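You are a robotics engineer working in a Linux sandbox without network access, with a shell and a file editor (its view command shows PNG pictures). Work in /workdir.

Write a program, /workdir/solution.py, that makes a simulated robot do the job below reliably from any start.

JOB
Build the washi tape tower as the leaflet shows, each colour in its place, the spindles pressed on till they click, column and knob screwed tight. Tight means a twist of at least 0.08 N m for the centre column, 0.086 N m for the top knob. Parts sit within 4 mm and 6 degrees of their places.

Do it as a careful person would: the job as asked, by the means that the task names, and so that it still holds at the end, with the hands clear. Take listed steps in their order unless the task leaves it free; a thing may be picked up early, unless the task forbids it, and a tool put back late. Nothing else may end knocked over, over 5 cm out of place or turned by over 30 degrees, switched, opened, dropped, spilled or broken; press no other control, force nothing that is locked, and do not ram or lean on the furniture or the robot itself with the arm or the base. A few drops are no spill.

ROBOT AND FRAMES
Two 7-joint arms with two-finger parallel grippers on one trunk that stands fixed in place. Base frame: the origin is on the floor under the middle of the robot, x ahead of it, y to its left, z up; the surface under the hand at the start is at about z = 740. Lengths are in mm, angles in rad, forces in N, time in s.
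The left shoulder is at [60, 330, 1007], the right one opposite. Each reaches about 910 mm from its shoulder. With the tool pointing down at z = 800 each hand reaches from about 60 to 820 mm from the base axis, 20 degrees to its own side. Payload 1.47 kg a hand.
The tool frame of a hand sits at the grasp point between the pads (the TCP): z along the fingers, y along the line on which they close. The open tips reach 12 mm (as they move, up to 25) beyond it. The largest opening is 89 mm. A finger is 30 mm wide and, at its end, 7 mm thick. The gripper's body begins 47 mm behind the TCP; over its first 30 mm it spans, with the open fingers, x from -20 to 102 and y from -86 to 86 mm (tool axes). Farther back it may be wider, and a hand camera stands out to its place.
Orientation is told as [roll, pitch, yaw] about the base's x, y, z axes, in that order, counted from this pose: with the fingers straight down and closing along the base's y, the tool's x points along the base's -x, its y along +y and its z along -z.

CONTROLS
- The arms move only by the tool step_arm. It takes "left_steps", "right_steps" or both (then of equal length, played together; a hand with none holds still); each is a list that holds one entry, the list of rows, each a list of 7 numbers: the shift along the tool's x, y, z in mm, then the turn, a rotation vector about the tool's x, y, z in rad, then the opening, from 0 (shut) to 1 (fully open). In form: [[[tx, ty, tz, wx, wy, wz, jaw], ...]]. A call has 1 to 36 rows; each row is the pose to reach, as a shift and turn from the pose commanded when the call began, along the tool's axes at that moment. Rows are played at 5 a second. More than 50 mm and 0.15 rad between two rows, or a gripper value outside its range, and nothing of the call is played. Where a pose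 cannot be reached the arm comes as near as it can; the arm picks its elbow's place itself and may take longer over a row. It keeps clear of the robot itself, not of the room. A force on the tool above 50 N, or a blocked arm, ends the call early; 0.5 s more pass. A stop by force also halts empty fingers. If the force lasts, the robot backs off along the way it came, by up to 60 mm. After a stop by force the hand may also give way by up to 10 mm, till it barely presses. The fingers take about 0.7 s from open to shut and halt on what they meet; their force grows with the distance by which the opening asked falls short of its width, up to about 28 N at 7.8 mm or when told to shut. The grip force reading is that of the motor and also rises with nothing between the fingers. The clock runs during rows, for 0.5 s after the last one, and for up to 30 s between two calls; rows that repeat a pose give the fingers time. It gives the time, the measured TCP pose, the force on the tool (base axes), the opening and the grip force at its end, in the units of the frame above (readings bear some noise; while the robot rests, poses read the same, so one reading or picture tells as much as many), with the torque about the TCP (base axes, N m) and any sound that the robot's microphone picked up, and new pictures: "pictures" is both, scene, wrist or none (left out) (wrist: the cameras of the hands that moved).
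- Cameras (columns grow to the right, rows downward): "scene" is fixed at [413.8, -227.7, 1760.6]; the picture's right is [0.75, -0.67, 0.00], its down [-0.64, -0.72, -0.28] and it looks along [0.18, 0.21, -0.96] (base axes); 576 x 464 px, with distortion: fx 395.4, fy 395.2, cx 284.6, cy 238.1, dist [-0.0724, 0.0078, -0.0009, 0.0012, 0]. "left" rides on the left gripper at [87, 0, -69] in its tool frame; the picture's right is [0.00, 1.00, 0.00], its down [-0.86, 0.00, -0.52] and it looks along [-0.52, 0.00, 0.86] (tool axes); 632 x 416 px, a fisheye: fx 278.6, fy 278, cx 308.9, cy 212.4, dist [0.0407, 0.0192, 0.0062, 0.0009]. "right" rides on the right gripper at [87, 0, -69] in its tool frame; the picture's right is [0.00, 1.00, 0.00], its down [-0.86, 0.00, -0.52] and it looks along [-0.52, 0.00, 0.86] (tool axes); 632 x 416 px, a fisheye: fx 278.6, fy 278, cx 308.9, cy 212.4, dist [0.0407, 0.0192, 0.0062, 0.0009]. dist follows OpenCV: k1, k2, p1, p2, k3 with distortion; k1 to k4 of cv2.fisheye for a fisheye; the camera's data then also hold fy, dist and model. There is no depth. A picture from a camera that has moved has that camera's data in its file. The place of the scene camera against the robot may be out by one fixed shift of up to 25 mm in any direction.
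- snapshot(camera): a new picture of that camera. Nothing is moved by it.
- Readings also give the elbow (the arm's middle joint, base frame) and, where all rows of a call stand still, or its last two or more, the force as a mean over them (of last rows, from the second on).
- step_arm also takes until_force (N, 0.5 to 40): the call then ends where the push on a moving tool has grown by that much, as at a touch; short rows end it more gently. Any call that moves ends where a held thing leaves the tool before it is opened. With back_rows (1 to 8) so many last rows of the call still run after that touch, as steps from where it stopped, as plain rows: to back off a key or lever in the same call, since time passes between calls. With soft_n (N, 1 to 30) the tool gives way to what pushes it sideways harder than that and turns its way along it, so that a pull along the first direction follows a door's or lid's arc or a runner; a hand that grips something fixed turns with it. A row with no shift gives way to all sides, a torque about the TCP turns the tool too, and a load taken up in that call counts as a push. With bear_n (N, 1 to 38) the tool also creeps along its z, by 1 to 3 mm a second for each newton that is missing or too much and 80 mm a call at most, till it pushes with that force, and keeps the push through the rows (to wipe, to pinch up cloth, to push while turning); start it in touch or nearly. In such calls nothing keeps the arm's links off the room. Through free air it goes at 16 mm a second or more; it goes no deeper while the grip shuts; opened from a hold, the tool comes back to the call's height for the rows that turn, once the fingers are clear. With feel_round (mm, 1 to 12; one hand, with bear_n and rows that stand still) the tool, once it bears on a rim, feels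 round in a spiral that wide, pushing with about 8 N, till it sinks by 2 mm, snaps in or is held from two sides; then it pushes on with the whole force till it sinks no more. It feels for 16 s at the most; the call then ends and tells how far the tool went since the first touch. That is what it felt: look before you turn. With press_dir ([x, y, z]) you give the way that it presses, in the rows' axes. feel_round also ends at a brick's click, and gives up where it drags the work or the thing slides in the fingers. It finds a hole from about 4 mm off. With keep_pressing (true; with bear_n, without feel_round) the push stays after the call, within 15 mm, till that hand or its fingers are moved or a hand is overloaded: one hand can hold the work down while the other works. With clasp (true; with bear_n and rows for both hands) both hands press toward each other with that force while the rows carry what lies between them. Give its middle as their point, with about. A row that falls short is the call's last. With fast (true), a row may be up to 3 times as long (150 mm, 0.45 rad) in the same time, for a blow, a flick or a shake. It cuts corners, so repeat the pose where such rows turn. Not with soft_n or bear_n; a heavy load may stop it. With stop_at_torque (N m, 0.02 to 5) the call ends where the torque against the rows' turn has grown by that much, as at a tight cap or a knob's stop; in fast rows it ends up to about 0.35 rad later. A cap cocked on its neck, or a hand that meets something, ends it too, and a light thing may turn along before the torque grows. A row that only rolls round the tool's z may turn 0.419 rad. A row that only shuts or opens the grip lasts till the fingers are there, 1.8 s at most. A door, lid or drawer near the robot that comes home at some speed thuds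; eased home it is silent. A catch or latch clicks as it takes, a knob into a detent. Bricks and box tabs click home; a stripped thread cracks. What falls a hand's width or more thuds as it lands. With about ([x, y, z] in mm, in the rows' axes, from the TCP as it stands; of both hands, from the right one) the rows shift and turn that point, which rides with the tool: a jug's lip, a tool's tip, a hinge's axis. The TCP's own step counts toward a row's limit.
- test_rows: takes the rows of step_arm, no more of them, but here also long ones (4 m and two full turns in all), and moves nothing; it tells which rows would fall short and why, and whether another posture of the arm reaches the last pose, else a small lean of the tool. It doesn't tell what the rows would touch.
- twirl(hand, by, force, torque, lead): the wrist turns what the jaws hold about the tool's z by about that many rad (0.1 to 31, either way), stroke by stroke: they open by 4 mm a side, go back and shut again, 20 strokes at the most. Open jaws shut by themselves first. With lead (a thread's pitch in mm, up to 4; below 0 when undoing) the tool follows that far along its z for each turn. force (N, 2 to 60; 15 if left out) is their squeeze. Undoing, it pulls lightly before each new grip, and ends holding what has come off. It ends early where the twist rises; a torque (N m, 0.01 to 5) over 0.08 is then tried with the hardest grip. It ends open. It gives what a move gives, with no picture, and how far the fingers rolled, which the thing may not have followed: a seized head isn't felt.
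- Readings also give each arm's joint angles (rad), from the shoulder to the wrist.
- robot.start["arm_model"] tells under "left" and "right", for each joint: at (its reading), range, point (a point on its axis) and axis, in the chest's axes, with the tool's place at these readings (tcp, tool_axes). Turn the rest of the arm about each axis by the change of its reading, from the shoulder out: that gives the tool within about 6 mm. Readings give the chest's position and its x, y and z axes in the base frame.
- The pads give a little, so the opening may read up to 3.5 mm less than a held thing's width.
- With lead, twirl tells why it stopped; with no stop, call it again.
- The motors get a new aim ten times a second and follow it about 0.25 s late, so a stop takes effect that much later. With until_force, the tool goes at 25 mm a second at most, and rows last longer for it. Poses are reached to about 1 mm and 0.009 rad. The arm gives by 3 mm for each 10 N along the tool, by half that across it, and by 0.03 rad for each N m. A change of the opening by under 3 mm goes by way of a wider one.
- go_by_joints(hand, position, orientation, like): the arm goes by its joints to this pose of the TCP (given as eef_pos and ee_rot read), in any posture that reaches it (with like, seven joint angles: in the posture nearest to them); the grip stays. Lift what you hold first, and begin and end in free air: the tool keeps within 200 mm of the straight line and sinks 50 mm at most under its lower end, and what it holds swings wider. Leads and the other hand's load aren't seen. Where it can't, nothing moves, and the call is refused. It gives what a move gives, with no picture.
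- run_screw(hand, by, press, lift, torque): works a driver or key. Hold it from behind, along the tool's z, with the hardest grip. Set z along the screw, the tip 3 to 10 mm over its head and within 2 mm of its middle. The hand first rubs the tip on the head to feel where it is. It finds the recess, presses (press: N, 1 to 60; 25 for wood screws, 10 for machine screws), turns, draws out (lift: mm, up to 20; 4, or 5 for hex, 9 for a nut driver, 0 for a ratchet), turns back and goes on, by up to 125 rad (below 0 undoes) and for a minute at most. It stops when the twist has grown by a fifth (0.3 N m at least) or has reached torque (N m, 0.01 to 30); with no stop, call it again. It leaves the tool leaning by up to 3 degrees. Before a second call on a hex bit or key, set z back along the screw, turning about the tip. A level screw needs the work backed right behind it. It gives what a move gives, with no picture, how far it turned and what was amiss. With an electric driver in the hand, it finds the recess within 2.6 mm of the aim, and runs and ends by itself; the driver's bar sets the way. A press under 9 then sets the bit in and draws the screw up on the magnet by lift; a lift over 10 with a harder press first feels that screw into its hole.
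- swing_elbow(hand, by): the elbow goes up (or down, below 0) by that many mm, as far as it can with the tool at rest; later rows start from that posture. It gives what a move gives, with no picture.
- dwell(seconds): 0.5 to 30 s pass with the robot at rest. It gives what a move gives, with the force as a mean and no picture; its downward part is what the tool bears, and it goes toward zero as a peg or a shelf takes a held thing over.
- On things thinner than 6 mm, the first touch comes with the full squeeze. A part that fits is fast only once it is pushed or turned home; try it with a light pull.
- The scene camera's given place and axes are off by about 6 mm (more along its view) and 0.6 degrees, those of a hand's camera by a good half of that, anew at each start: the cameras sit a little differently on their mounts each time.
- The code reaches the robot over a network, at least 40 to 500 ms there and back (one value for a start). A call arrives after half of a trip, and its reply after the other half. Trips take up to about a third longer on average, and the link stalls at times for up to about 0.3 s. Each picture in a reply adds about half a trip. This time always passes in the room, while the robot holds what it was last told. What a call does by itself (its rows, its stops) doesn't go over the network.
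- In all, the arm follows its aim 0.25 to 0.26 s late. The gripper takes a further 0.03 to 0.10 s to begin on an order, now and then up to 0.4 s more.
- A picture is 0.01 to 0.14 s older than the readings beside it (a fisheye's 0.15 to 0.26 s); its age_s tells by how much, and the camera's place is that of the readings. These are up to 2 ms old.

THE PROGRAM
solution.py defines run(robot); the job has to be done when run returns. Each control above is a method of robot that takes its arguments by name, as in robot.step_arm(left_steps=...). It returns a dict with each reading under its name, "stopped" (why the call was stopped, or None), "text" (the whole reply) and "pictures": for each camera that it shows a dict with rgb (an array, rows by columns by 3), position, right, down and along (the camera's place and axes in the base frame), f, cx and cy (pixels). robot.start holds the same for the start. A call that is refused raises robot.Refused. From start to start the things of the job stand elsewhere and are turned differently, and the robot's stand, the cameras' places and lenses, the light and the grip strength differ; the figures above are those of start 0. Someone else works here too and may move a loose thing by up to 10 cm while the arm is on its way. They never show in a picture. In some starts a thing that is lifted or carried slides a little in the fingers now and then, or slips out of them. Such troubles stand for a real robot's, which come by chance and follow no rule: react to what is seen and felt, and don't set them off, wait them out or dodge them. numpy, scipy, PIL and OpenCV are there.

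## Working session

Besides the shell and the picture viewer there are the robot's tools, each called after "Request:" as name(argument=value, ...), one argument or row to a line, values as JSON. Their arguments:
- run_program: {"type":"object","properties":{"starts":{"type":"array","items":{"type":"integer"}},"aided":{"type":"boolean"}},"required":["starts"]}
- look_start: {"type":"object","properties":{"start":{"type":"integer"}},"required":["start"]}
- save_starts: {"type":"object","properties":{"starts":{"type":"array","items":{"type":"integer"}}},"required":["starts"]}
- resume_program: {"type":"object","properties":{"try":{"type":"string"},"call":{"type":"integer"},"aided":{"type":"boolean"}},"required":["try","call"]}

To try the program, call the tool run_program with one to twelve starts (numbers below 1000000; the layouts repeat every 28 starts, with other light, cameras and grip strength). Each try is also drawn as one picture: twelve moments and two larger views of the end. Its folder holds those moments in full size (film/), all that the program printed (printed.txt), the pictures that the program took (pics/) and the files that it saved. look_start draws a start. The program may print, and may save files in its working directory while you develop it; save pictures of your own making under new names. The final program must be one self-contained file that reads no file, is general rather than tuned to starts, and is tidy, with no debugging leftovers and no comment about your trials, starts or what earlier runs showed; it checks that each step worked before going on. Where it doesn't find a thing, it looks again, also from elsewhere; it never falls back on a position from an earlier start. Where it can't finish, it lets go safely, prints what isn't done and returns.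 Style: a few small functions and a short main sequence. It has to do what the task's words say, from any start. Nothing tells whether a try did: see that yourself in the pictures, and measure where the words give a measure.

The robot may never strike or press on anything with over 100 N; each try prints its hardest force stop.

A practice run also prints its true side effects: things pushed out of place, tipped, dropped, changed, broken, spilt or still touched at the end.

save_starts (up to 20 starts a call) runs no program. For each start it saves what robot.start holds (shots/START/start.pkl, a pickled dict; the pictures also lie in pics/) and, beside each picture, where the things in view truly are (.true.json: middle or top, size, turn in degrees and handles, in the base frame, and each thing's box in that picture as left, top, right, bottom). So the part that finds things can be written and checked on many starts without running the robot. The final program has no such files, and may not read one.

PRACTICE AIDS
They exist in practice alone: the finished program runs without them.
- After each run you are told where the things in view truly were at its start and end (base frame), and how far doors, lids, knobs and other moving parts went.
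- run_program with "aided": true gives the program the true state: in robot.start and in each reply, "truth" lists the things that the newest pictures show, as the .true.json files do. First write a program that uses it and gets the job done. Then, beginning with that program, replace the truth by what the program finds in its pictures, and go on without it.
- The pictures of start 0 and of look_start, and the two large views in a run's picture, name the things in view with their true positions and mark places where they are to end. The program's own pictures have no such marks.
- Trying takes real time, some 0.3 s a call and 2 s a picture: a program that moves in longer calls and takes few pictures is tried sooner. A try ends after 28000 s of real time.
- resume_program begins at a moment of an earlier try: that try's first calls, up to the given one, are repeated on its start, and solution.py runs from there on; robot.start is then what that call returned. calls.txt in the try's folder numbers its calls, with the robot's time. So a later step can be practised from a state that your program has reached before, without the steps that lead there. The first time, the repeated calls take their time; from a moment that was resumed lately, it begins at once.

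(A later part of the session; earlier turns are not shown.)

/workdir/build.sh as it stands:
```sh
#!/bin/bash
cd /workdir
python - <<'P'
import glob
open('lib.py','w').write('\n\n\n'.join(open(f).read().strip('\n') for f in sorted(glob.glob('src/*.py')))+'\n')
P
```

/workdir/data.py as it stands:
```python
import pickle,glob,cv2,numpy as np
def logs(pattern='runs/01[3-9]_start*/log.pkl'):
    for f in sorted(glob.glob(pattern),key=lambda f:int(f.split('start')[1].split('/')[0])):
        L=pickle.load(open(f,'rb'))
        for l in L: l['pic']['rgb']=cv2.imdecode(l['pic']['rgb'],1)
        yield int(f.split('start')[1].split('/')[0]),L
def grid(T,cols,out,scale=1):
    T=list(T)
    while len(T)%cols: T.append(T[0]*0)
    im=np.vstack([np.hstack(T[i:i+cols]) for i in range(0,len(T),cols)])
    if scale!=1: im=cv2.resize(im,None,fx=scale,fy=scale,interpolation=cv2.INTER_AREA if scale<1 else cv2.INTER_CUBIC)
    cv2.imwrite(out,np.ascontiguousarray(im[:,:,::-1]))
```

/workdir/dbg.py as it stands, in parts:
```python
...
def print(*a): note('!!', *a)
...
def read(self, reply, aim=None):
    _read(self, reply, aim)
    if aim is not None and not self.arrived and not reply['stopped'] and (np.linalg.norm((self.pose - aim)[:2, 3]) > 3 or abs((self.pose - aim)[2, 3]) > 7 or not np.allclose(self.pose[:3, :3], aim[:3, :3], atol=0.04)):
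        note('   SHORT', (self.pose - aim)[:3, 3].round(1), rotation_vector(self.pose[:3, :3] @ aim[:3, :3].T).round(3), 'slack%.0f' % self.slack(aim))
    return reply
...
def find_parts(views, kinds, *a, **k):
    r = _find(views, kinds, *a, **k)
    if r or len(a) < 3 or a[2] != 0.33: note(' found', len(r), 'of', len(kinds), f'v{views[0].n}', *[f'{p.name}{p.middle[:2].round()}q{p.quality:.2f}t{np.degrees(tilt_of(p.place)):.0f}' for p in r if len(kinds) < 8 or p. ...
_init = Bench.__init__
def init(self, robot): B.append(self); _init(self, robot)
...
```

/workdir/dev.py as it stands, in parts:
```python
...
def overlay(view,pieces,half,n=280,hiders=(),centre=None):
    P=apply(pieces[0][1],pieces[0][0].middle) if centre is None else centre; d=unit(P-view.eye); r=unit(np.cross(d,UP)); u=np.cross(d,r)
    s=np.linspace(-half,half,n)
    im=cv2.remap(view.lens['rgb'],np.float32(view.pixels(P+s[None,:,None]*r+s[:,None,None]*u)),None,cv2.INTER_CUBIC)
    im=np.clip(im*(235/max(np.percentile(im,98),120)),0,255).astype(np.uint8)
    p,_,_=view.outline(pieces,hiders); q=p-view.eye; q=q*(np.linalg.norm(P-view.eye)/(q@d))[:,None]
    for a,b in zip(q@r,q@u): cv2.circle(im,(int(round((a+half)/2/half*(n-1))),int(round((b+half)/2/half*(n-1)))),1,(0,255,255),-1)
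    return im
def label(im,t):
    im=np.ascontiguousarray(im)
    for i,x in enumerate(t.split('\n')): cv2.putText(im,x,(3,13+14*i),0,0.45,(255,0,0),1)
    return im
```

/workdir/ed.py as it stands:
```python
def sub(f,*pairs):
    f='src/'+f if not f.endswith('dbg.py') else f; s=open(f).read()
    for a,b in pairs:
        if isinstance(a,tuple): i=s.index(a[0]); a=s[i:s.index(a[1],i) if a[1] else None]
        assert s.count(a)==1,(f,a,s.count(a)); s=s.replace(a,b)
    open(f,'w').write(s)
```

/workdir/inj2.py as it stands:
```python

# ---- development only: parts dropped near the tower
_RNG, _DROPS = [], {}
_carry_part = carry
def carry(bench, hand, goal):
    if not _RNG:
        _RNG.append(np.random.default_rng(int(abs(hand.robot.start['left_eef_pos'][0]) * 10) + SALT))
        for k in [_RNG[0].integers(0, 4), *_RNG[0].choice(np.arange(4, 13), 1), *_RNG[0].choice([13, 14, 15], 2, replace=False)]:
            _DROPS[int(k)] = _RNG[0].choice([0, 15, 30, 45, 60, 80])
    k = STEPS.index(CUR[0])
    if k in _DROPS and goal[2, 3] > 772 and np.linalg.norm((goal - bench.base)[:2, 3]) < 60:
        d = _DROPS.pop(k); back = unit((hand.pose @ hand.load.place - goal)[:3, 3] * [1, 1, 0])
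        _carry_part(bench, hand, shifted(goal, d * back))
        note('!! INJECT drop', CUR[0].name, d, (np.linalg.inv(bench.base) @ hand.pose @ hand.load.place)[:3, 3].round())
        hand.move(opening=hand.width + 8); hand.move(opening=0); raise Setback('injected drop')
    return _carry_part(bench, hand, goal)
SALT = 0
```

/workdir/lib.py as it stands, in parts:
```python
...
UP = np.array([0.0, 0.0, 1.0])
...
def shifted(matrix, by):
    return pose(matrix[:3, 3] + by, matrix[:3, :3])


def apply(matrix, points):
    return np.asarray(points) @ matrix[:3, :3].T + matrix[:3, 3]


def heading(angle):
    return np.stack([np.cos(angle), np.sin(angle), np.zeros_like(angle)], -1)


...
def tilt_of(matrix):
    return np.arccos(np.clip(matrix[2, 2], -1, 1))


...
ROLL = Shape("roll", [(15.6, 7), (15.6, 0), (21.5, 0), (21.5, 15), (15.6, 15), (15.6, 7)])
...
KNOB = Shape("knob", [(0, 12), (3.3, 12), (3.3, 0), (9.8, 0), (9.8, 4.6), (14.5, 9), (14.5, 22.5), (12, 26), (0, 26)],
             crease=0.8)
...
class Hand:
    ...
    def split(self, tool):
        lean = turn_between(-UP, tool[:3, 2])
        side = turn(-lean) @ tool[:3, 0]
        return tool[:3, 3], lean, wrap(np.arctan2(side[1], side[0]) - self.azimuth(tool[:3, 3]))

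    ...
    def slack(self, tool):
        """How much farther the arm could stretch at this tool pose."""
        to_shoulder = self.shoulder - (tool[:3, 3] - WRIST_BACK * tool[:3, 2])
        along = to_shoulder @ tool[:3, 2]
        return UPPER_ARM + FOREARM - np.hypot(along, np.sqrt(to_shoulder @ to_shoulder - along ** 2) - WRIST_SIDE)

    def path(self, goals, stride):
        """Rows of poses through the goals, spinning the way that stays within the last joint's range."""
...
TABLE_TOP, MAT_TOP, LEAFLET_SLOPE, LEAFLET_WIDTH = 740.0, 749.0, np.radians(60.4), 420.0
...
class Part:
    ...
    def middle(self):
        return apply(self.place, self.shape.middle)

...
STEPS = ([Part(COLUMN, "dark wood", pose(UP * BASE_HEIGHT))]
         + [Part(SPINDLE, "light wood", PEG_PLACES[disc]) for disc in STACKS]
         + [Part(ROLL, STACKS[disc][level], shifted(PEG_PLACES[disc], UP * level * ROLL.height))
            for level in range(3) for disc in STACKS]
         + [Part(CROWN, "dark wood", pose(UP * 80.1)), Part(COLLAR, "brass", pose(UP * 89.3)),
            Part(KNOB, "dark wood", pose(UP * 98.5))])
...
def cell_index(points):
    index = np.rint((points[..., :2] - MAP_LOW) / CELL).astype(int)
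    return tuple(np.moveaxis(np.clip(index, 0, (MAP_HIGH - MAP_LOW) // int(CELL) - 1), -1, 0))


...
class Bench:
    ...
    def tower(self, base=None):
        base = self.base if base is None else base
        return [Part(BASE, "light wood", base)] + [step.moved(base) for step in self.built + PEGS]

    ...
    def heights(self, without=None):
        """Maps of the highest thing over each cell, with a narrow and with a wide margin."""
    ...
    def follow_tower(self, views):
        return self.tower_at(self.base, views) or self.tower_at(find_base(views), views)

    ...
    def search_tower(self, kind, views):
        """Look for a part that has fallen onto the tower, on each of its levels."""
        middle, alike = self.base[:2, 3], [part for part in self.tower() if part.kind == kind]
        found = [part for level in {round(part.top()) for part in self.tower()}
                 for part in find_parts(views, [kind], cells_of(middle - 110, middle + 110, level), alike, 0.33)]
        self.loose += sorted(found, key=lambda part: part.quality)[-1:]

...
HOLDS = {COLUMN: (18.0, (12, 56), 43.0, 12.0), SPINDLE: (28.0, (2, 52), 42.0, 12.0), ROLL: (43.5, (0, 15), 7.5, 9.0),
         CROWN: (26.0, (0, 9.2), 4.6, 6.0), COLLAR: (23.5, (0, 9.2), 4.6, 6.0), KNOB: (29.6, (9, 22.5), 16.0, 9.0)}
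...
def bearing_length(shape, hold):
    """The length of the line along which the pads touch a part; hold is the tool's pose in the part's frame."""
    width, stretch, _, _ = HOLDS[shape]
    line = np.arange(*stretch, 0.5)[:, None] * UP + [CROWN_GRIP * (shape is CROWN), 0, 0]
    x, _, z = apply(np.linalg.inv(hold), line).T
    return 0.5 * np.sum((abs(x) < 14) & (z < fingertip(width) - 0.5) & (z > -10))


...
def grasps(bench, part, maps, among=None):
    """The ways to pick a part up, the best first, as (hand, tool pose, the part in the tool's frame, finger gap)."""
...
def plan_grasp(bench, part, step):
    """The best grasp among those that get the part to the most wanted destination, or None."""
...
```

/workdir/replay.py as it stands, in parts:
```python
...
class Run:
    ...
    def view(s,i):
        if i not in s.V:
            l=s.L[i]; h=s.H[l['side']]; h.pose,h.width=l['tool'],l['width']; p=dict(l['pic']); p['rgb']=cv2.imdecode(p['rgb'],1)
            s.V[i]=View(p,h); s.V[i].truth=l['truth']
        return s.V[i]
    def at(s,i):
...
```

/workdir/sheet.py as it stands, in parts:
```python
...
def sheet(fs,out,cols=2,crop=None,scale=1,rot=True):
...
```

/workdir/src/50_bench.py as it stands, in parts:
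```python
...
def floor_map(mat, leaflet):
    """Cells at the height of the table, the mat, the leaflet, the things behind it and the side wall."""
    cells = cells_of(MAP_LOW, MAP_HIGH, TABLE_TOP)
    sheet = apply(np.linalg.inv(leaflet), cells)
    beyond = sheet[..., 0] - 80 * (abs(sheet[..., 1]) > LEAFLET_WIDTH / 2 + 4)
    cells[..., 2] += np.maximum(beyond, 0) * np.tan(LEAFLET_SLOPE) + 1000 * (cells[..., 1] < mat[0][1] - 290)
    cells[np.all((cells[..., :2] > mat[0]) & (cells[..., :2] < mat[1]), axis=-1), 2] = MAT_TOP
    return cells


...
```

Request:
run_program(
  starts=[25,26,27,0,2,8,11,13],
  aided=true,
)

```text
start 25: the program ran to its end; ended at 317 s after 83 calls; force stops 0; side effects: none; picture: runs/024_start25/film.png
truly, at the start (base frame, mm): tower base middle [632.0, -39.0, 767.0], turned -90.0 degrees; new washi roll middle [420.0, 181.0, 747.0], turned 164.0 degrees; new washi roll middle [740.0, 278.0, 752.0], turned 31.0 degrees; new washi roll middle [415.0, -29.0, 747.0], turned -66.0 degrees; new washi roll middle [557.0, 201.0, 756.0], turned -102.0 degrees; new washi roll middle [620.0, 272.0, 753.0], turned 174.0 degrees; new washi roll middle [769.0, -144.0, 756.0], turned -154.0 degrees; new washi roll middle [754.0, 3.0, 756.0], turned -164.0 degrees; new washi roll middle [424.0, 75.0, 747.0], turned -171.0 degrees; new washi roll middle [689.0, 152.0, 756.0], turned 132.0 degrees; three-armed crown middle [685.0, -244.0, 753.0], turned -90.0 degrees; brass collar middle [518.0, -285.0, 753.0], turned 124.0 degrees; centre column middle [620.0, 75.0, 790.0], turned 113.0 degrees; tape spindle middle [438.0, -129.0, 774.0], turned 6.0 degrees; tape spindle middle [603.0, -281.0, 782.0], turned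 -15.0 degrees; tape spindle middle [516.0, 58.0, 782.0], turned -31.0 degrees
truly, at the end (base frame, mm): tower base middle [632.0, -39.0, 767.0], turned -90.0 degrees; new washi roll middle [420.0, 181.0, 747.0], turned 164.0 degrees; new washi roll middle [740.0, 278.0, 752.0], turned 31.0 degrees; new washi roll middle [415.0, -29.0, 747.0], turned -66.0 degrees; new washi roll middle [557.0, 201.0, 756.0], turned -102.0 degrees; new washi roll middle [620.0, 272.0, 753.0], turned 174.0 degrees; new washi roll middle [769.0, -144.0, 756.0], turned -154.0 degrees; new washi roll middle [754.0, 3.0, 756.0], turned -164.0 degrees; new washi roll middle [424.0, 75.0, 747.0], turned -171.0 degrees; new washi roll middle [689.0, 152.0, 756.0], turned 132.0 degrees; three-armed crown middle [685.0, -244.0, 753.0], turned -90.0 degrees; brass collar middle [518.0, -285.0, 753.0], turned 124.0 degrees; centre column middle [632.0, -39.0, 814.0], turned 103.0 degrees; tape spindle middle [438.0, -129.0, 774.0], turned 6.0 degrees; tape spindle middle [603.0, -281.0, 782.0], turned -15.0 degrees; tape spindle middle [600.0, -26.0, 806.0], turned -131.0 degrees
1 built; 2 setbacks

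start 26: the program ran to its end; ended at 443 s after 122 calls; force stops 0; side effects: none; picture: runs/024_start26/film.png
truly, at the start (base frame, mm): tower base middle [632.0, 11.0, 767.0], turned -90.0 degrees; new washi roll middle [381.0, 207.0, 747.0], turned 96.0 degrees; new washi roll middle [829.0, 339.0, 747.0], turned 65.0 degrees; new washi roll middle [527.0, 392.0, 747.0], turned -41.0 degrees; new washi roll middle [726.0, 237.0, 756.0], turned 110.0 degrees; new washi roll middle [563.0, 166.0, 756.0], turned 151.0 degrees; new washi roll middle [558.0, 245.0, 756.0], turned -28.0 degrees; new washi roll middle [573.0, -119.0, 756.0], turned -78.0 degrees; new washi roll middle [387.0, 143.0, 747.0], turned -97.0 degrees; new washi roll middle [641.0, 152.0, 756.0], turned 144.0 degrees; three-armed crown middle [685.0, -194.0, 753.0], turned -90.0 degrees; brass collar middle [495.0, 154.0, 753.0], turned 130.0 degrees; centre column middle [471.0, -228.0, 790.0], turned 122.0 degrees; tape spindle middle [314.0, -113.0, 774.0], turned -17.0 degrees; tape spindle middle [409.0, -222.0, 774.0], turned 140.0 degrees; tape spindle middle [776.0, -201.0, 782.0], turned 38.0 degrees
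truly, at the end (base frame, mm): tower base middle [632.0, 11.0, 767.0], turned -90.0 degrees; new washi roll middle [381.0, 207.0, 747.0], turned 96.0 degrees; new washi roll middle [829.0, 339.0, 747.0], turned 65.0 degrees; new washi roll middle [527.0, 392.0, 747.0], turned -41.0 degrees; new washi roll middle [726.0, 237.0, 756.0], turned 110.0 degrees; new washi roll middle [563.0, 166.0, 756.0], turned 151.0 degrees; new washi roll middle [558.0, 245.0, 756.0], turned -28.0 degrees; new washi roll middle [573.0, -119.0, 756.0], turned -78.0 degrees; new washi roll middle [387.0, 143.0, 747.0], turned -97.0 degrees; new washi roll middle [641.0, 152.0, 756.0], turned 144.0 degrees; three-armed crown middle [684.0, -194.0, 753.0], turned -90.0 degrees; brass collar middle [495.0, 154.0, 753.0], turned 130.0 degrees; centre column middle [632.0, 11.0, 814.0], turned 148.0 degrees; tape spindle middle [610.0, 35.0, 806.0], turned 15.0 degrees; tape spindle middle [582.0, 11.0, 806.0], turned 161.0 degrees; tape spindle middle [657.0, -32.0, 806.0], turned -4.0 degrees
3 built; 2 setbacks

start 27: the program ran to its end; ended at 1202 s after 482 calls; force stops 0; side effects: none; picture: runs/024_start27/film.png
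truly, at the start (base frame, mm): tower base middle [632.0, 11.0, 767.0], turned -90.0 degrees; new washi roll middle [368.0, 77.0, 747.0], turned -137.0 degrees; new washi roll middle [877.0, 265.0, 747.0], turned 111.0 degrees; new washi roll middle [486.0, 123.0, 756.0], turned 7.0 degrees; new washi roll middle [641.0, 238.0, 756.0], turned -116.0 degrees; new washi roll middle [570.0, 406.0, 747.0], turned -138.0 degrees; new washi roll middle [738.0, 362.0, 747.0], turned -55.0 degrees; new washi roll middle [415.0, -103.0, 747.0], turned -26.0 degrees; new washi roll middle [706.0, 146.0, 756.0], turned -159.0 degrees; new washi roll middle [444.0, 257.0, 752.0], turned 4.0 degrees; three-armed crown middle [727.0, -202.0, 753.0], turned -169.0 degrees; brass collar middle [477.0, 199.0, 753.0], turned -40.0 degrees; centre column middle [708.0, -298.0, 781.0], turned 141.0 degrees; tape spindle middle [570.0, -126.0, 782.0], turned 18.0 degrees; tape spindle middle [435.0, 32.0, 774.0], turned -18.0 degrees; tape spindle middle [759.0, 17.0, 782.0], turned 75.0 degrees
truly, at the end (base frame, mm): tower base middle [632.0, 10.0, 767.0], turned -90.0 degrees; new washi roll middle [658.0, 55.0, 780.0], turned 120.0 degrees; new washi roll middle [657.0, 52.0, 795.0], turned 24.0 degrees; new washi roll middle [656.0, 55.0, 810.0], turned 63.0 degrees; new washi roll middle [582.0, 9.0, 780.0], turned -134.0 degrees; new washi roll middle [581.0, 11.0, 795.0], turned -171.0 degrees; new washi roll middle [582.0, 11.0, 810.0], turned -79.0 degrees; new washi roll middle [657.0, -34.0, 780.0], turned 50.0 degrees; new washi roll middle [656.0, -34.0, 795.0], turned -169.0 degrees; new washi roll middle [657.0, -32.0, 810.0], turned 87.0 degrees; three-armed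 crown middle [639.0, 22.0, 833.0], turned 150.0 degrees; brass collar middle [627.0, 26.0, 842.0], turned -27.0 degrees; centre column middle [632.0, 10.0, 814.0], turned 168.0 degrees; tape spindle middle [657.0, -33.0, 806.0], turned -31.0 degrees; tape spindle middle [582.0, 10.0, 806.0], turned -25.0 degrees; tape spindle middle [657.0, 54.0, 806.0], turned -135.0 degrees
14 built; 12 setbacks

start 0: the program ran to its end; ended at 377 s after 127 calls; force stops 0; side effects: none; picture: runs/024_start0/film.png
truly, at the start (base frame, mm): tower base middle [632.0, -39.0, 767.0], turned -90.0 degrees; new washi roll middle [476.0, -11.0, 756.0], turned 125.0 degrees; new washi roll middle [602.0, 324.0, 747.0], turned -80.0 degrees; new washi roll middle [852.0, 208.0, 747.0], turned -13.0 degrees; new washi roll middle [767.0, 18.0, 756.0], turned -138.0 degrees; new washi roll middle [374.0, 214.0, 747.0], turned 173.0 degrees; new washi roll middle [723.0, 216.0, 756.0], turned -168.0 degrees; new washi roll middle [655.0, 230.0, 756.0], turned 111.0 degrees; new washi roll middle [519.0, 319.0, 747.0], turned 178.0 degrees; new washi roll middle [626.0, 158.0, 756.0], turned 138.0 degrees; three-armed crown middle [704.0, -211.0, 753.0], turned 31.0 degrees; brass collar middle [546.0, -278.0, 753.0], turned -79.0 degrees; centre column middle [476.0, -210.0, 790.0], turned -157.0 degrees; tape spindle middle [412.0, -152.0, 774.0], turned 66.0 degrees; tape spindle middle [482.0, -258.0, 782.0], turned 83.0 degrees; tape spindle middle [494.0, 81.0, 782.0], turned -2.0 degrees
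truly, at the end (base frame, mm): tower base middle [632.0, -39.0, 767.0], turned -90.0 degrees; new washi roll middle [476.0, -11.0, 756.0], turned 125.0 degrees; new washi roll middle [602.0, 324.0, 747.0], turned -80.0 degrees; new washi roll middle [852.0, 208.0, 747.0], turned -13.0 degrees; new washi roll middle [767.0, 18.0, 756.0], turned -138.0 degrees; new washi roll middle [374.0, 214.0, 747.0], turned 173.0 degrees; new washi roll middle [723.0, 216.0, 756.0], turned -168.0 degrees; new washi roll middle [655.0, 230.0, 756.0], turned 111.0 degrees; new washi roll middle [519.0, 319.0, 747.0], turned 178.0 degrees; new washi roll middle [626.0, 158.0, 756.0], turned 138.0 degrees; three-armed crown middle [704.0, -211.0, 753.0], turned 31.0 degrees; brass collar middle [546.0, -278.0, 753.0], turned -79.0 degrees; centre column middle [632.0, -39.0, 814.0], turned -147.0 degrees; tape spindle middle [582.0, -39.0, 806.0], turned 66.0 degrees; tape spindle middle [609.0, -61.0, 806.0], turned 97.0 degrees; tape spindle middle [657.0, -82.0, 806.0], turned -63.0 degrees
3 built; 2 setbacks

start 2: the program ran to its end; ended at 880 s after 323 calls; force stops 0; side effects: none; picture: runs/024_start2/film.png
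truly, at the start (base frame, mm): tower base middle [624.0, -86.0, 767.0], turned 2.0 degrees; new washi roll middle [765.0, -82.0, 756.0], turned 116.0 degrees; new washi roll middle [661.0, 284.0, 747.0], turned -90.0 degrees; new washi roll middle [481.0, 185.0, 756.0], turned -10.0 degrees; new washi roll middle [742.0, 240.0, 756.0], turned 76.0 degrees; new washi roll middle [555.0, 327.0, 747.0], turned 56.0 degrees; new washi roll middle [641.0, 86.0, 756.0], turned 30.0 degrees; new washi roll middle [746.0, 8.0, 756.0], turned -2.0 degrees; new washi roll middle [486.0, -109.0, 756.0], turned 12.0 degrees; new washi roll middle [365.0, 63.0, 747.0], turned 154.0 degrees; three-armed crown middle [685.0, -244.0, 753.0], turned -90.0 degrees; brass collar middle [455.0, -288.0, 750.0], turned -45.0 degrees; centre column middle [535.0, -276.0, 790.0], turned 90.0 degrees; tape spindle middle [468.0, -378.0, 774.0], turned -98.0 degrees; tape spindle middle [468.0, -227.0, 782.0], turned -89.0 degrees; tape spindle middle [410.0, -106.0, 774.0], turned -150.0 degrees
truly, at the end (base frame, mm): tower base middle [624.0, -86.0, 767.0], turned 2.0 degrees; new washi roll middle [581.0, -62.0, 780.0], turned 78.0 degrees; new washi roll middle [580.0, -63.0, 795.0], turned -59.0 degrees; new washi roll middle [580.0, -63.0, 810.0], turned -31.0 degrees; new washi roll middle [625.0, -135.0, 780.0], turned 14.0 degrees; new washi roll middle [625.0, -136.0, 795.0], turned 15.0 degrees; new washi roll middle [625.0, -136.0, 810.0], turned -46.0 degrees; new washi roll middle [666.0, -59.0, 780.0], turned 49.0 degrees; new washi roll middle [666.0, -59.0, 795.0], turned -12.0 degrees; new washi roll middle [667.0, -60.0, 810.0], turned 130.0 degrees; three-armed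 crown middle [650.0, -178.0, 770.0], turned -56.0 degrees; brass collar middle [455.0, -288.0, 750.0], turned -45.0 degrees; centre column middle [624.0, -86.0, 814.0], turned 105.0 degrees; tape spindle middle [580.0, -62.0, 806.0], turned -85.0 degrees; tape spindle middle [666.0, -59.0, 806.0], turned -87.0 degrees; tape spindle middle [626.0, -136.0, 806.0], turned -147.0 degrees
13 built; 6 setbacks

start 8: the program ran to its end; ended at 712 s after 297 calls; force stops 0; side effects: none; picture: runs/024_start8/film.png
truly, at the start (base frame, mm): tower base middle [632.0, -139.0, 767.0], turned -90.0 degrees; new washi roll middle [579.0, 163.0, 755.0], turned 139.0 degrees; new washi roll middle [530.0, -267.0, 756.0], turned -146.0 degrees; new washi roll middle [707.0, 60.0, 756.0], turned 6.0 degrees; new washi roll middle [803.0, 246.0, 747.0], turned 135.0 degrees; new washi roll middle [400.0, 95.0, 747.0], turned -49.0 degrees; new washi roll middle [572.0, 237.0, 747.0], turned 49.0 degrees; new washi roll middle [599.0, 77.0, 756.0], turned -141.0 degrees; new washi roll middle [457.0, -19.0, 755.0], turned 139.0 degrees; new washi roll middle [694.0, 224.0, 747.0], turned 121.0 degrees; three-armed crown middle [382.0, -343.0, 744.0], turned -90.0 degrees; brass collar middle [586.0, -260.0, 753.0], turned -6.0 degrees; centre column middle [679.0, -320.0, 790.0], turned -135.0 degrees; tape spindle middle [415.0, -125.0, 774.0], turned 129.0 degrees; tape spindle middle [520.0, -335.0, 782.0], turned -170.0 degrees; tape spindle middle [440.0, -179.0, 774.0], turned -18.0 degrees
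truly, at the end (base frame, mm): tower base middle [632.0, -139.0, 767.0], turned -90.0 degrees; new washi roll middle [659.0, -96.0, 780.0], turned -29.0 degrees; new washi roll middle [656.0, -96.0, 795.0], turned -121.0 degrees; new washi roll middle [707.0, 60.0, 756.0], turned 6.0 degrees; new washi roll middle [582.0, -139.0, 780.0], turned 121.0 degrees; new washi roll middle [583.0, -139.0, 795.0], turned -89.0 degrees; new washi roll middle [572.0, 237.0, 747.0], turned 49.0 degrees; new washi roll middle [657.0, -182.0, 780.0], turned 116.0 degrees; new washi roll middle [658.0, -183.0, 795.0], turned 110.0 degrees; new washi roll middle [667.0, -138.0, 780.0], turned 89.0 degrees; three-armed crown middle [382.0, -343.0, 744.0], turned -90.0 degrees; brass collar middle [586.0, -260.0, 753.0], turned -6.0 degrees; centre column middle [632.0, -139.0, 814.0], turned -111.0 degrees; tape spindle middle [582.0, -139.0, 806.0], turned 135.0 degrees; tape spindle middle [657.0, -96.0, 806.0], turned -144.0 degrees; tape spindle middle [657.0, -182.0, 806.0], turned -29.0 degrees
10 built; 4 setbacks

start 11: the program ran to its end; ended at 393 s after 125 calls; force stops 0; side effects: none; picture: runs/024_start11/film.png
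truly, at the start (base frame, mm): tower base middle [632.0, -89.0, 767.0], turned -90.0 degrees; new washi roll middle [662.0, 280.0, 747.0], turned -8.0 degrees; new washi roll middle [762.0, 23.0, 756.0], turned -30.0 degrees; new washi roll middle [607.0, 75.0, 756.0], turned 142.0 degrees; new washi roll middle [663.0, 149.0, 756.0], turned -73.0 degrees; new washi roll middle [416.0, 131.0, 747.0], turned 23.0 degrees; new washi roll middle [772.0, -97.0, 756.0], turned -74.0 degrees; new washi roll middle [575.0, 286.0, 747.0], turned -76.0 degrees; new washi roll middle [599.0, -225.0, 756.0], turned 71.0 degrees; new washi roll middle [370.0, -90.0, 747.0], turned 95.0 degrees; three-armed crown middle [737.0, -318.0, 753.0], turned 86.0 degrees; brass collar middle [493.0, -354.0, 753.0], turned -176.0 degrees; centre column middle [476.0, 45.0, 790.0], turned 178.0 degrees; tape spindle middle [521.0, -123.0, 782.0], turned -168.0 degrees; tape spindle middle [650.0, -365.0, 782.0], turned 84.0 degrees; tape spindle middle [402.0, -198.0, 774.0], turned 141.0 degrees
truly, at the end (base frame, mm): tower base middle [632.0, -89.0, 767.0], turned -90.0 degrees; new washi roll middle [662.0, 280.0, 747.0], turned -8.0 degrees; new washi roll middle [762.0, 23.0, 756.0], turned -30.0 degrees; new washi roll middle [607.0, 75.0, 756.0], turned 142.0 degrees; new washi roll middle [663.0, 149.0, 756.0], turned -73.0 degrees; new washi roll middle [416.0, 131.0, 747.0], turned 23.0 degrees; new washi roll middle [772.0, -97.0, 756.0], turned -74.0 degrees; new washi roll middle [575.0, 286.0, 747.0], turned -76.0 degrees; new washi roll middle [599.0, -225.0, 756.0], turned 71.0 degrees; new washi roll middle [370.0, -90.0, 747.0], turned 95.0 degrees; three-armed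 crown middle [737.0, -318.0, 753.0], turned 86.0 degrees; brass collar middle [493.0, -354.0, 753.0], turned -176.0 degrees; centre column middle [632.0, -89.0, 814.0], turned 155.0 degrees; tape spindle middle [657.0, -132.0, 806.0], turned 157.0 degrees; tape spindle middle [657.0, -74.0, 806.0], turned 128.0 degrees; tape spindle middle [582.0, -89.0, 806.0], turned 147.0 degrees
3 built; 2 setbacks

start 13: the program ran to its end; ended at 868 s after 351 calls; force stops 0; side effects: none; picture: runs/024_start13/film.png
truly, at the start (base frame, mm): tower base middle [632.0, -89.0, 767.0], turned -90.0 degrees; new washi roll middle [628.0, 60.0, 756.0], turned 78.0 degrees; new washi roll middle [740.0, 83.0, 756.0], turned -41.0 degrees; new washi roll middle [593.0, 169.0, 756.0], turned -147.0 degrees; new washi roll middle [442.0, 149.0, 752.0], turned 149.0 degrees; new washi roll middle [418.0, -157.0, 747.0], turned -53.0 degrees; new washi roll middle [870.0, 204.0, 747.0], turned -28.0 degrees; new washi roll middle [633.0, 286.0, 747.0], turned -130.0 degrees; new washi roll middle [411.0, 52.0, 747.0], turned -177.0 degrees; new washi roll middle [369.0, -16.0, 747.0], turned -111.0 degrees; three-armed crown middle [704.0, -360.0, 753.0], turned -95.0 degrees; brass collar middle [564.0, -237.0, 753.0], turned 48.0 degrees; centre column middle [598.0, -452.0, 781.0], turned -32.0 degrees; tape spindle middle [466.0, -230.0, 782.0], turned 65.0 degrees; tape spindle middle [430.0, -329.0, 774.0], turned -144.0 degrees; tape spindle middle [394.0, -244.0, 774.0], turned -129.0 degrees
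truly, at the end (base frame, mm): tower base middle [631.0, -91.0, 767.0], turned -92.0 degrees; new washi roll middle [658.0, -50.0, 780.0], turned 33.0 degrees; new washi roll middle [658.0, -48.0, 795.0], turned -2.0 degrees; new washi roll middle [657.0, -49.0, 810.0], turned -31.0 degrees; new washi roll middle [582.0, -89.0, 780.0], turned 130.0 degrees; new washi roll middle [581.0, -90.0, 795.0], turned -89.0 degrees; new washi roll middle [581.0, -88.0, 810.0], turned -35.0 degrees; new washi roll middle [656.0, -136.0, 780.0], turned -97.0 degrees; new washi roll middle [656.0, -136.0, 795.0], turned 109.0 degrees; new washi roll middle [656.0, -135.0, 810.0], turned -136.0 degrees; three-armed crown middle [616.0, -157.0, 792.0], turned -106.0 degrees; brass collar middle [564.0, -237.0, 753.0], turned 48.0 degrees; centre column middle [631.0, -91.0, 814.0], turned 7.0 degrees; tape spindle middle [655.0, -135.0, 806.0], turned 40.0 degrees; tape spindle middle [658.0, -48.0, 806.0], turned -110.0 degrees; tape spindle middle [581.0, -90.0, 806.0], turned -120.0 degrees
13 built; 7 setbacks
```

```bash
cd /workdir; for s in 25 26 0 11; do echo "== $s"; grep -v '^      #' runs/024_start$s/trace.txt | awk '/INJECT/{f=1} f' | cut -c1-150 | grep -v '^    ' | tail -14; done
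```

```text
== 25
 found 1 of 2 v29 purple roll[754.   3.]q0.57t0
  seat #83 v29 spindle r [657. -81. 806.] q0.01 d0.1 err[ 56.8 -55.5   0.4] tilt0/0 lean11
  seat #83 v30 spindle r [656. -82. 806.] q0.08 d1.0 err[ 55.9 -56.1   0.5] tilt0/0 lean11
  seat #83 v31 spindle r [657. -81. 806.] q0.03 d0.8 err[ 57.1 -54.8   0.4] tilt0/0 lean11
!! Traceback (most recent call last):
  File "solution.py", line 1463, in run
  File "solution.py", line 1366, in run
  File "solution.py", line 1446, in carry_out
  File "solution.py", line 1331, in carry_out
  File "solution.py", line 1311, in recover
  File "solution.py", line 1296, in track_down
  File "solution.py", line 886, in search_tower
TypeError: 'NoneType' object is not iterable

== 26
 found 0 of 1 v33
  seat #122 v33 spindle l [658.  55. 806.] q0.04 d0.8 err[47.5 20.1  0.4] tilt0/40 lean11
  seat #122 v34 spindle l [657.  55. 806.] q0.05 d0.9 err[47.4 20.3  0.4] tilt0/40 lean11
  seat #122 v35 spindle l [657.  54. 806.] q0.02 d0.6 err[47.1 19.1  0.4] tilt0/40 lean11
!! Traceback (most recent call last):
  File "solution.py", line 1463, in run
  File "solution.py", line 1366, in run
  File "solution.py", line 1446, in carry_out
  File "solution.py", line 1331, in carry_out
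  File "solution.py", line 1311, in recover
  File "solution.py", line 1296, in track_down
  File "solution.py", line 886, in search_tower
TypeError: 'NoneType' object is not iterable

== 0
 found 0 of 1 v33
  seat #127 v33 spindle r [656.   5. 807.] q0.05 d0.9 err[47.5 66.4  0.5] tilt0/0 lean12
  seat #127 v34 spindle r [657.   5. 807.] q0.01 d0.1 err[47.7 65.6  0.5] tilt0/0 lean12
  seat #127 v35 spindle r [657.   4. 807.] q0.01 d0.3 err[47.9 65.3  0.5] tilt0/0 lean12
!! Traceback (most recent call last):
  File "solution.py", line 1463, in run
  File "solution.py", line 1366, in run
  File "solution.py", line 1446, in carry_out
  File "solution.py", line 1331, in carry_out
  File "solution.py", line 1311, in recover
  File "solution.py", line 1296, in track_down
  File "solution.py", line 886, in search_tower
TypeError: 'NoneType' object is not iterable

== 11
 found 0 of 1 v33
  seat #125 v33 spindle r [658. -46. 806.] q0.10 d1.4 err[ 1.  28.   0.5] tilt0/0 lean12
  seat #125 v34 spindle r [658. -46. 806.] q0.04 d1.4 err[ 1.  28.   0.5] tilt0/0 lean12
  seat #125 v35 spindle r [657. -47. 806.] q0.04 d1.7 err[ 0.3 26.8  0.5] tilt0/0 lean12
!! Traceback (most recent call last):
  File "solution.py", line 1463, in run
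  File "solution.py", line 1366, in run
  File "solution.py", line 1446, in carry_out
  File "solution.py", line 1331, in carry_out
  File "solution.py", line 1311, in recover
  File "solution.py", line 1296, in track_down
  File "solution.py", line 886, in search_tower
TypeError: 'NoneType' object is not iterable
```

```bash
cd /workdir && for s in 27 2 8 13; do echo "== $s"; grep '^!!\|^ found\|^STEP\|Error' runs/024_start$s/trace.txt | awk '/INJECT/{f=1} f' | grep -v STEP | cut -c1-130 | tail -32; done
```

```text
== 27
!! INJECT drop spindle 15 [-40.  41. 124.]
!! Trying again: injected drop.
 found 3 of 3 v18 spindle[ 570. -126.]q0.66t0 spindle[755. -85.]q0.59t90 knob[772.  84.]q0.56t0
!! INJECT drop red roll 80 [ 54. -51. 122.]
!! Trying again: injected drop.
 found 3 of 3 v39 red roll[578.  62.]q0.52t0 pink roll[706. 146.]q0.59t0 yellow roll[486. 123.]q0.49t0
!! Trying again: the fingers cannot get at the orange roll.
 found 1 of 1 v51 orange roll[877. 265.]q0.62t0
!! Trying again: the fingers cannot get at the orange roll.
 found 1 of 1 v54 orange roll[877. 265.]q0.63t0
!! Trying again: the fingers cannot get at the orange roll.
 found 1 of 1 v57 orange roll[877. 265.]q0.65t0
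!! Trying again: the fingers cannot get at the orange roll.
 found 1 of 1 v60 orange roll[877. 265.]q0.63t0
!! Trying again: the fingers cannot get at the orange roll.
 found 1 of 1 v63 orange roll[877. 265.]q0.64t0
!! Trying again: the fingers cannot get at the orange roll.
 found 1 of 1 v66 orange roll[877. 265.]q0.62t0
!! INJECT drop collar 15 [  9. -11. 121.]
!! Trying again: injected drop.
 found 0 of 1 v86
 found 1 of 2 v89 knob[772.  83.]q0.52t0
 found 0 of 1 v97
!! Traceback (most recent call last):
TypeError: 'NoneType' object is not iterable
== 2
!! INJECT drop spindle 0 [ 50.   1. 122.]
!! Trying again: injected drop.
 found 1 of 2 v20 crown[ 697. -244.]q0.58t0
!! INJECT drop pink roll 45 [-15.  -0. 123.]
!! Trying again: injected drop.
 found 1 of 1 v38 pink roll[622. -34.]q0.63t0
!! INJECT drop crown 45 [ 40.  18. 123.]
!! Trying again: injected drop.
 found 0 of 1 v61
 found 2 of 3 v64 knob[ 656. -348.]q0.58t11 collar[ 455. -288.]q0.52t31
 found 0 of 1 v72
!! Traceback (most recent call last):
TypeError: 'NoneType' object is not iterable
== 8
!! INJECT drop spindle 45 [ 99.  -6. 124.]
!! Trying again: injected drop.
 found 4 of 4 v20 spindle[ 534. -133.]q0.56t0 pink roll[457. -19.]q0.51t23 knob[568. -16.]q0.48t0 collar[ 586. -260.]q0.59t0
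!! INJECT drop black roll 45 [-32.  -1. 125.]
!! Trying again: injected drop.
 found 2 of 3 v47 knob[568. -16.]q0.65t0 collar[ 586. -260.]q0.54t0
 found 5 of 6 v50 crown[ 394. -343.]q0.66t0 blue roll[573. 238.]q0.62t0 yellow roll[707.  60.]q0.64t0 knob[568. -16.]q0.48t0 colla
 found 2 of 3 v58 knob[568. -16.]q0.63t0 collar[ 586. -260.]q0.66t0
!! Traceback (most recent call last):
TypeError: 'NoneType' object is not iterable
== 13
!! INJECT drop spindle 60 [ 28.  73. 123.]
!! Trying again: injected drop.
 found 3 of 3 v18 spindle[ 604. -163.]q0.58t0 knob[ 691. -216.]q0.58t1 collar[ 564. -237.]q0.60t0
!! Trying again: the red roll has shifted in the fingers.
 found 0 of 0 v35
!! INJECT drop white roll 30 [ 79.  11. 124.]
!! Trying again: injected drop.
 found 1 of 1 v45 white roll[ 518. -110.]q0.55t0
!! INJECT drop crown 30 [ -8.  29. 124.]
!! Trying again: injected drop.
 found 2 of 3 v65 knob[ 691. -216.]q0.55t0 collar[ 564. -237.]q0.59t0
 found 2 of 3 v68 knob[ 691. -215.]q0.57t0 collar[ 564. -236.]q0.47t0
 found 1 of 2 v76 knob[ 691. -216.]q0.63t1
!! Traceback (most recent call last):
TypeError: 'NoneType' object is not iterable
```

```bash
cd /workdir && python - <<'E'
s=open('/workdir/dbg.py').read()
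s=s.replace("if len(kinds) < 8 or p.quality < .35 or p.shape is KNOB]); return r","if len(kinds) < 8 or p.quality < .35 or p.shape is KNOB])\n    return r")
open('/workdir/dbg.py','w').write(s)
E
cat > t_tower.py <<'E'
from replay import *
import sys
ims=[]
for s in sys.argv[1:]:
    r=Run('024_start'+s); i=len(r.L)-3; b=r.at(i); b.active.load=None; V=[r.view(j) for j in (i,i+1,i+2)]
    b.follow_tower(V); step=STEPS[len(b.built)]; t=time.time(); n=len(b.loose)
    T=[t_ for t_ in V[0].truth if step.shape.name in t_['name'] and np.linalg.norm(np.array(t_['centre'][:2])-b.base[:2,3])<110]
    print(s,step.name,[(t_['centre'],t_['tilt']) for t_ in T if step.shape is not ROLL])
    b.search_tower(step.kind,V); new=b.loose[n:]
    for p in new:
        g=plan_grasp(b,p,step)
        print(f'   {p.middle.round(1)} q{p.quality:.2f} t{np.degrees(tilt_of(p.place)):.0f}','grasp',g and (g[0].side,np.degrees(np.linalg.norm(g[0].split(g[1])[1])).round(),g[3]),'%.0fs'%(time.time()-t))
    ims.append(label(overlay(V[1],[p.piece for p in new] or [b.tower()[0].piece],115,330,centre=b.base[:3,3]+50*UP),s))
cv2.imwrite('view/tower.png',grid(ims,4)[...,::-1])
E
python t_tower.py 25 26 0 11 27 2 8 13
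```

```text
25 spindle [([600.0, -26.0, 806.0], 0)]
26 spindle [([610.0, 35.0, 806.0], 40), ([582.0, 11.0, 806.0], 0), ([657.0, -32.0, 806.0], 0)]
0 spindle [([582.0, -39.0, 806.0], 0), ([609.0, -61.0, 806.0], 0), ([657.0, -82.0, 806.0], 0)]
11 spindle [([657.0, -132.0, 806.0], 0), ([657.0, -74.0, 806.0], 0), ([582.0, -89.0, 806.0], 0)]
27 collar [([627.0, 26.0, 842.0], 0)]
   [626.5  26.4 842.3] q0.59 t2 grasp ('left', np.float64(2.0), 18.0) 10s
2 crown [([650.0, -178.0, 770.0], 26)]
8 black roll []
   [ 667.5 -137.1  779.2] q0.37 t2 grasp None 4s
13 crown [([616.0, -157.0, 792.0], 60)]Traceback (most recent call last):
  File "/workdir/t_tower.py", line 14, in <module>
    cv2.imwrite('view/tower.png',grid(ims,4)[...,::-1])
                                 ~~~~^^^^^^^
TypeError: grid() missing 1 required positional argument: 'out'
```

View /workdir/view/tower.png

```text
The path /workdir/view/tower.png does not exist. Please provide a valid path.
```

```bash
cd /workdir && grep -A8 "def grid" data.py; sed -i "s#^cv2.imwrite.*#grid(ims,4,'view/tower.png')#" t_tower.py && python t_tower.py 25 26 0 11 27 2 8 13 >/dev/null; ls view/tower.png
```

```text
def grid(T,cols,out,scale=1):
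    T=list(T)
    while len(T)%cols: T.append(T[0]*0)
    im=np.vstack([np.hstack(T[i:i+cols]) for i in range(0,len(T),cols)])
    if scale!=1: im=cv2.resize(im,None,fx=scale,fy=scale,interpolation=cv2.INTER_AREA if scale<1 else cv2.INTER_CUBIC)
    cv2.imwrite(out,np.ascontiguousarray(im[:,:,::-1]))
view/tower.png
```

View /workdir/view/tower.png

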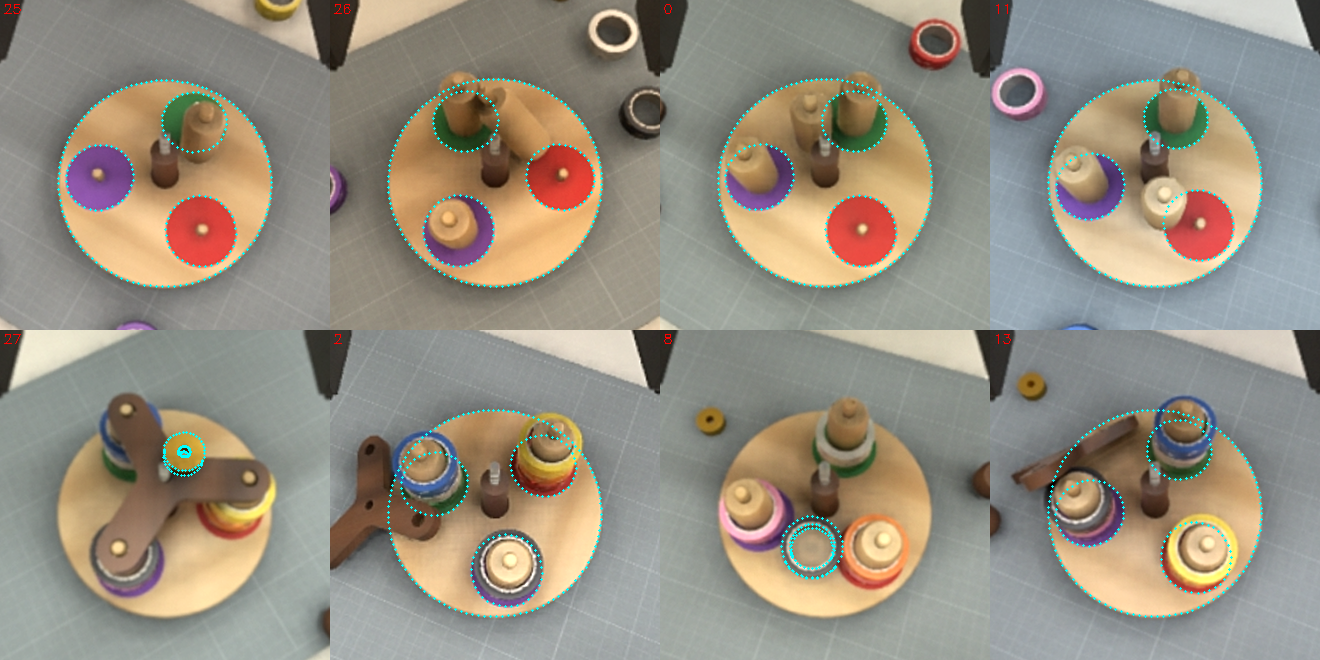

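```bash
cd /workdir && grep -n 'left the tool' runs/0*/trace.txt | cut -c1-60; grep -v '^      #' runs/024_start27/trace.txt | awk '/STEP orange/{f=1} /STEP black/{f=0} f' | cut -c1-150 | tail -12; cat > t_g.py <<'E'
from replay import *
r=Run('024_start27'); b=r.at(52); b.active.load=None
p=[p for p in b.loose if p.colour=='orange'][0]; print(p.middle, 'leaflet',b.mat, r.leaflet[:3,3], np.degrees(np.arctan2(r.leaflet[1,0],r.leaflet[0,0])))
print(apply(np.linalg.inv(r.leaflet),p.middle))
maps=b.heights(without=p); h=b.hands[0]
G=grasps(b,p,maps); print(len(G))
for hand,tool,load,gap in G[:6]: print(hand.side,tool[:3,3],np.degrees(np.linalg.norm(hand.split(tool)[1])).round(),hand.split(tool)[2].round(2),hand.slack(tool).round(),gap,load.place[:3,3],np.degrees(tilt_of(load.place)))
i,j=cell_index(p.middle); print(maps[0][i-20:i+41:5,j-30:j+31:5].round().astype(int)-740)
print([ (q.name,q.middle.round()) for q in b.loose])
v=r.view(52); cv2.imwrite('view/o.png',cv2.resize(v.lens['rgb'],None,fx=1.3,fy=1.3)[...,::-1])
E
python t_g.py
```

```text
runs/020_start23/trace.txt:127:      #98 t329 l 4 uf [543.8,
runs/022_start23/trace.txt:408:      #308 t750 r 14  [601.0,
 found 1 of 1 v60 orange roll[877. 265.]q0.63t0
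!! Trying again: the fingers cannot get at the orange roll.
 found 1 of 1 v63 orange roll[877. 265.]q0.64t0
!! Trying again: the fingers cannot get at the orange roll.
 found 1 of 1 v66 orange roll[877. 265.]q0.62t0
 pick #329 v69 orange roll l [877. 265. 747.] q0.67 d0.3 err[-0.3 -0.1  0.5] tilt0/0 lean34
  load #336 v70 orange roll w43.3 su0.77/0.78/0.78 d[ 0.  0. -0.] r0.0 err[ 0.2 -0.1  0.4] tilt0/0
  tower su0.62 d[0.2 0.1] r0.1 err[-0.   0.5 -0.1] tilt0/0
   low #342 orange roll [-0.   1.4 32.4] F3 
   low #343 orange roll [-0.4  1.5  6.4] F4 stop
   low #344 orange roll [-0.3  1.2 -0.5] F6 
  seat #347 v71 orange roll l [658.  53. 795.] q0.66 d1.1 err[0.5 0.8 0.4] tilt0/0 lean34
[877.48 265.   747.53] leaflet (array([ 461., -285.]), array([783., 307.])) [817.12  -4.   740.  ] 0.4583662361046586
[ 62.51 268.51   7.53]
0
[[ 43   0   0   0   0   0   0   0   0   0   0   0   0]
 [ 61   0   0   0   0   0   0   0   0   0   0   0   0]
 [ 78   0   0   0   0   0   0   0   0   0   0   0   0]
 [ 96   0   0   0   0   0   0   0   0   0   0   0   0]
 [114   0   0   0   0   0   0   0   0   0   0   0   0]
 [131   0   0   0   0   0   0   0   0   0   0   0   0]
 [149   8   8   8   9   9   9   9   9   9   9  10  10]
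 [166  26  26  26  26  26  26  27  27  27  27  27  27]
 [184  43  44  44  44  44  44  44  44  44  45  45  45]
 [202  61  61  61  61  62  62  62  62  62  62  62  63]
 [219  79  79  79  79  79  79  79  80  80  80  80  80]
 [237  96  96  96  97  97  97  97  97  97  97  98  98]
 [254 114 114 114 114 114 114 115 115 115 115 115 115]]
[('crown', array([ 729., -213.,  754.])), ('orange roll', array([877., 265., 748.])), ('blue roll', array([739., 363., 748.])), ('collar', array([477., 199., 754.])), ('black roll', array([443., 258., 753.])), ('knob', array([772.,  84., 760.])), ('yellow roll', array([486., 123., 756.]))]
```

View /workdir/view/o.png

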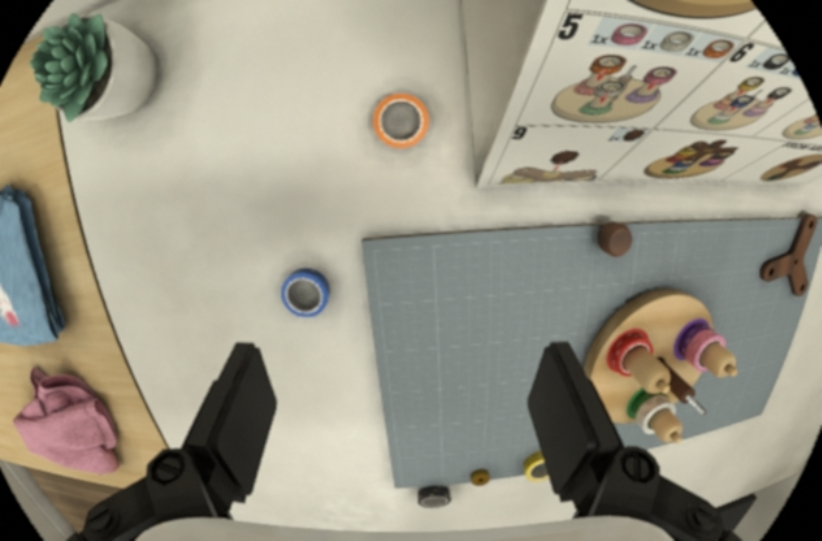

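```bash
cd /workdir && python - <<'E'
from ed import sub
sub('50_bench.py',
 ('''    beyond = sheet[..., 0] - 80 * (abs(sheet[..., 1]) > LEAFLET_WIDTH / 2 + 4)
''','''    beyond = np.where(abs(sheet[..., 1]) < LEAFLET_WIDTH / 2 + 4, sheet[..., 0], cells[..., 0] - mat[1][0] - 145)
'''))
E
./build.sh; cat > t_margin.py <<'E'
from replay import *
import sys,os
for n in map(int,sys.argv[1:]):
    d=[d for d in sorted(glob.glob(f'runs/*_start{n}')) if os.path.exists(d+'/log.pkl') and int(d[5:8])>=19][-1]
    r=Run(d[5:]); i=next(i for i,l in enumerate(r.L) if len(l.get('loose') or [])>=15); b=r.at(i); b.active.load=None; b.built=[]
    rng=np.random.default_rng(0); odd=[]; floor=b.floor; t=time.time(); loose=list(b.loose)
    for step in STEPS:
        parts=sorted((p for p in b.loose if p.kind==step.kind),key=lambda part: 200 * tilt_of(part.place) + np.linalg.norm(part.middle - b.base[:3, 3]))
        if parts:
            p=parts[0]; home=p.place; res=''
            for k in range(4):
                p.place=shifted(home,4*heading(k*np.pi/2)); b.floor=floor_map(b.mat,shifted(r.leaflet,[-4,(-1)**k*8,0]))
                g=plan_grasp(b,p,step)
                res+='-' if not g else ('o' if g[3]>10 and bearing_length(p.shape,np.linalg.inv(g[2].place))>0.6*min(np.ptp(HOLDS[p.shape][1])-1.6,22) else 'm')
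            if res!='oooo': odd.append(f'{p.name}{p.middle[:2].round()}t{np.degrees(tilt_of(home)):.0f} {res}')
            b.loose.remove(p)
        b.built.append(step)
    print(d[5:],len(loose),'far%.0f foot%.0f'%(b.mat[1][0],r.leaflet[0,3]),'maxx%.0f'%max(p.middle[0] for p in loose),odd,flush=True)
E
export OMP_NUM_THREADS=1 OPENBLAS_NUM_THREADS=1; (timeout 560 python t_margin.py $(seq 0 13) > m1.txt 2>&1 &  timeout 560 python t_margin.py $(seq 14 27) > m2.txt 2>&1; wait); cat m1.txt m2.txt | cut -c1-250
```

```text
024_start0 16 far783 foot820 maxx853 ['yellow roll[853. 205.]t0 momo']
019_start1 16 far783 foot821 maxx829 ['collar[448.  87.]t0 mooo']
024_start2 16 far783 foot822 maxx765 []
019_start3 15 far783 foot816 maxx732 []
020_start4 16 far783 foot813 maxx808 ['knob[808. 126.]t122 -mmm']
020_start5 16 far783 foot814 maxx821 []
020_start6 16 far783 foot817 maxx851 ['knob[811.  56.]t127 -mom']
020_start7 16 far783 foot813 maxx880 []
024_start8 16 far783 foot813 maxx803 []
019_start9 16 far833 foot865 maxx887 ['knob[ 665. -339.]t179 mmmm']
022_start14 16 far783 foot828 maxx832 []
022_start15 16 far783 foot830 maxx884 []
022_start16 16 far783 foot818 maxx760 []
022_start17 16 far783 foot816 maxx836 []
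022_start18 16 far779 foot804 maxx755 []
022_start19 16 far783 foot822 maxx773 []
022_start20 16 far833 foot866 maxx815 []
020_start21 16 far783 foot811 maxx834 []
022_start22 16 far783 foot819 maxx766 []
022_start23 16 far783 foot816 maxx801 []
```

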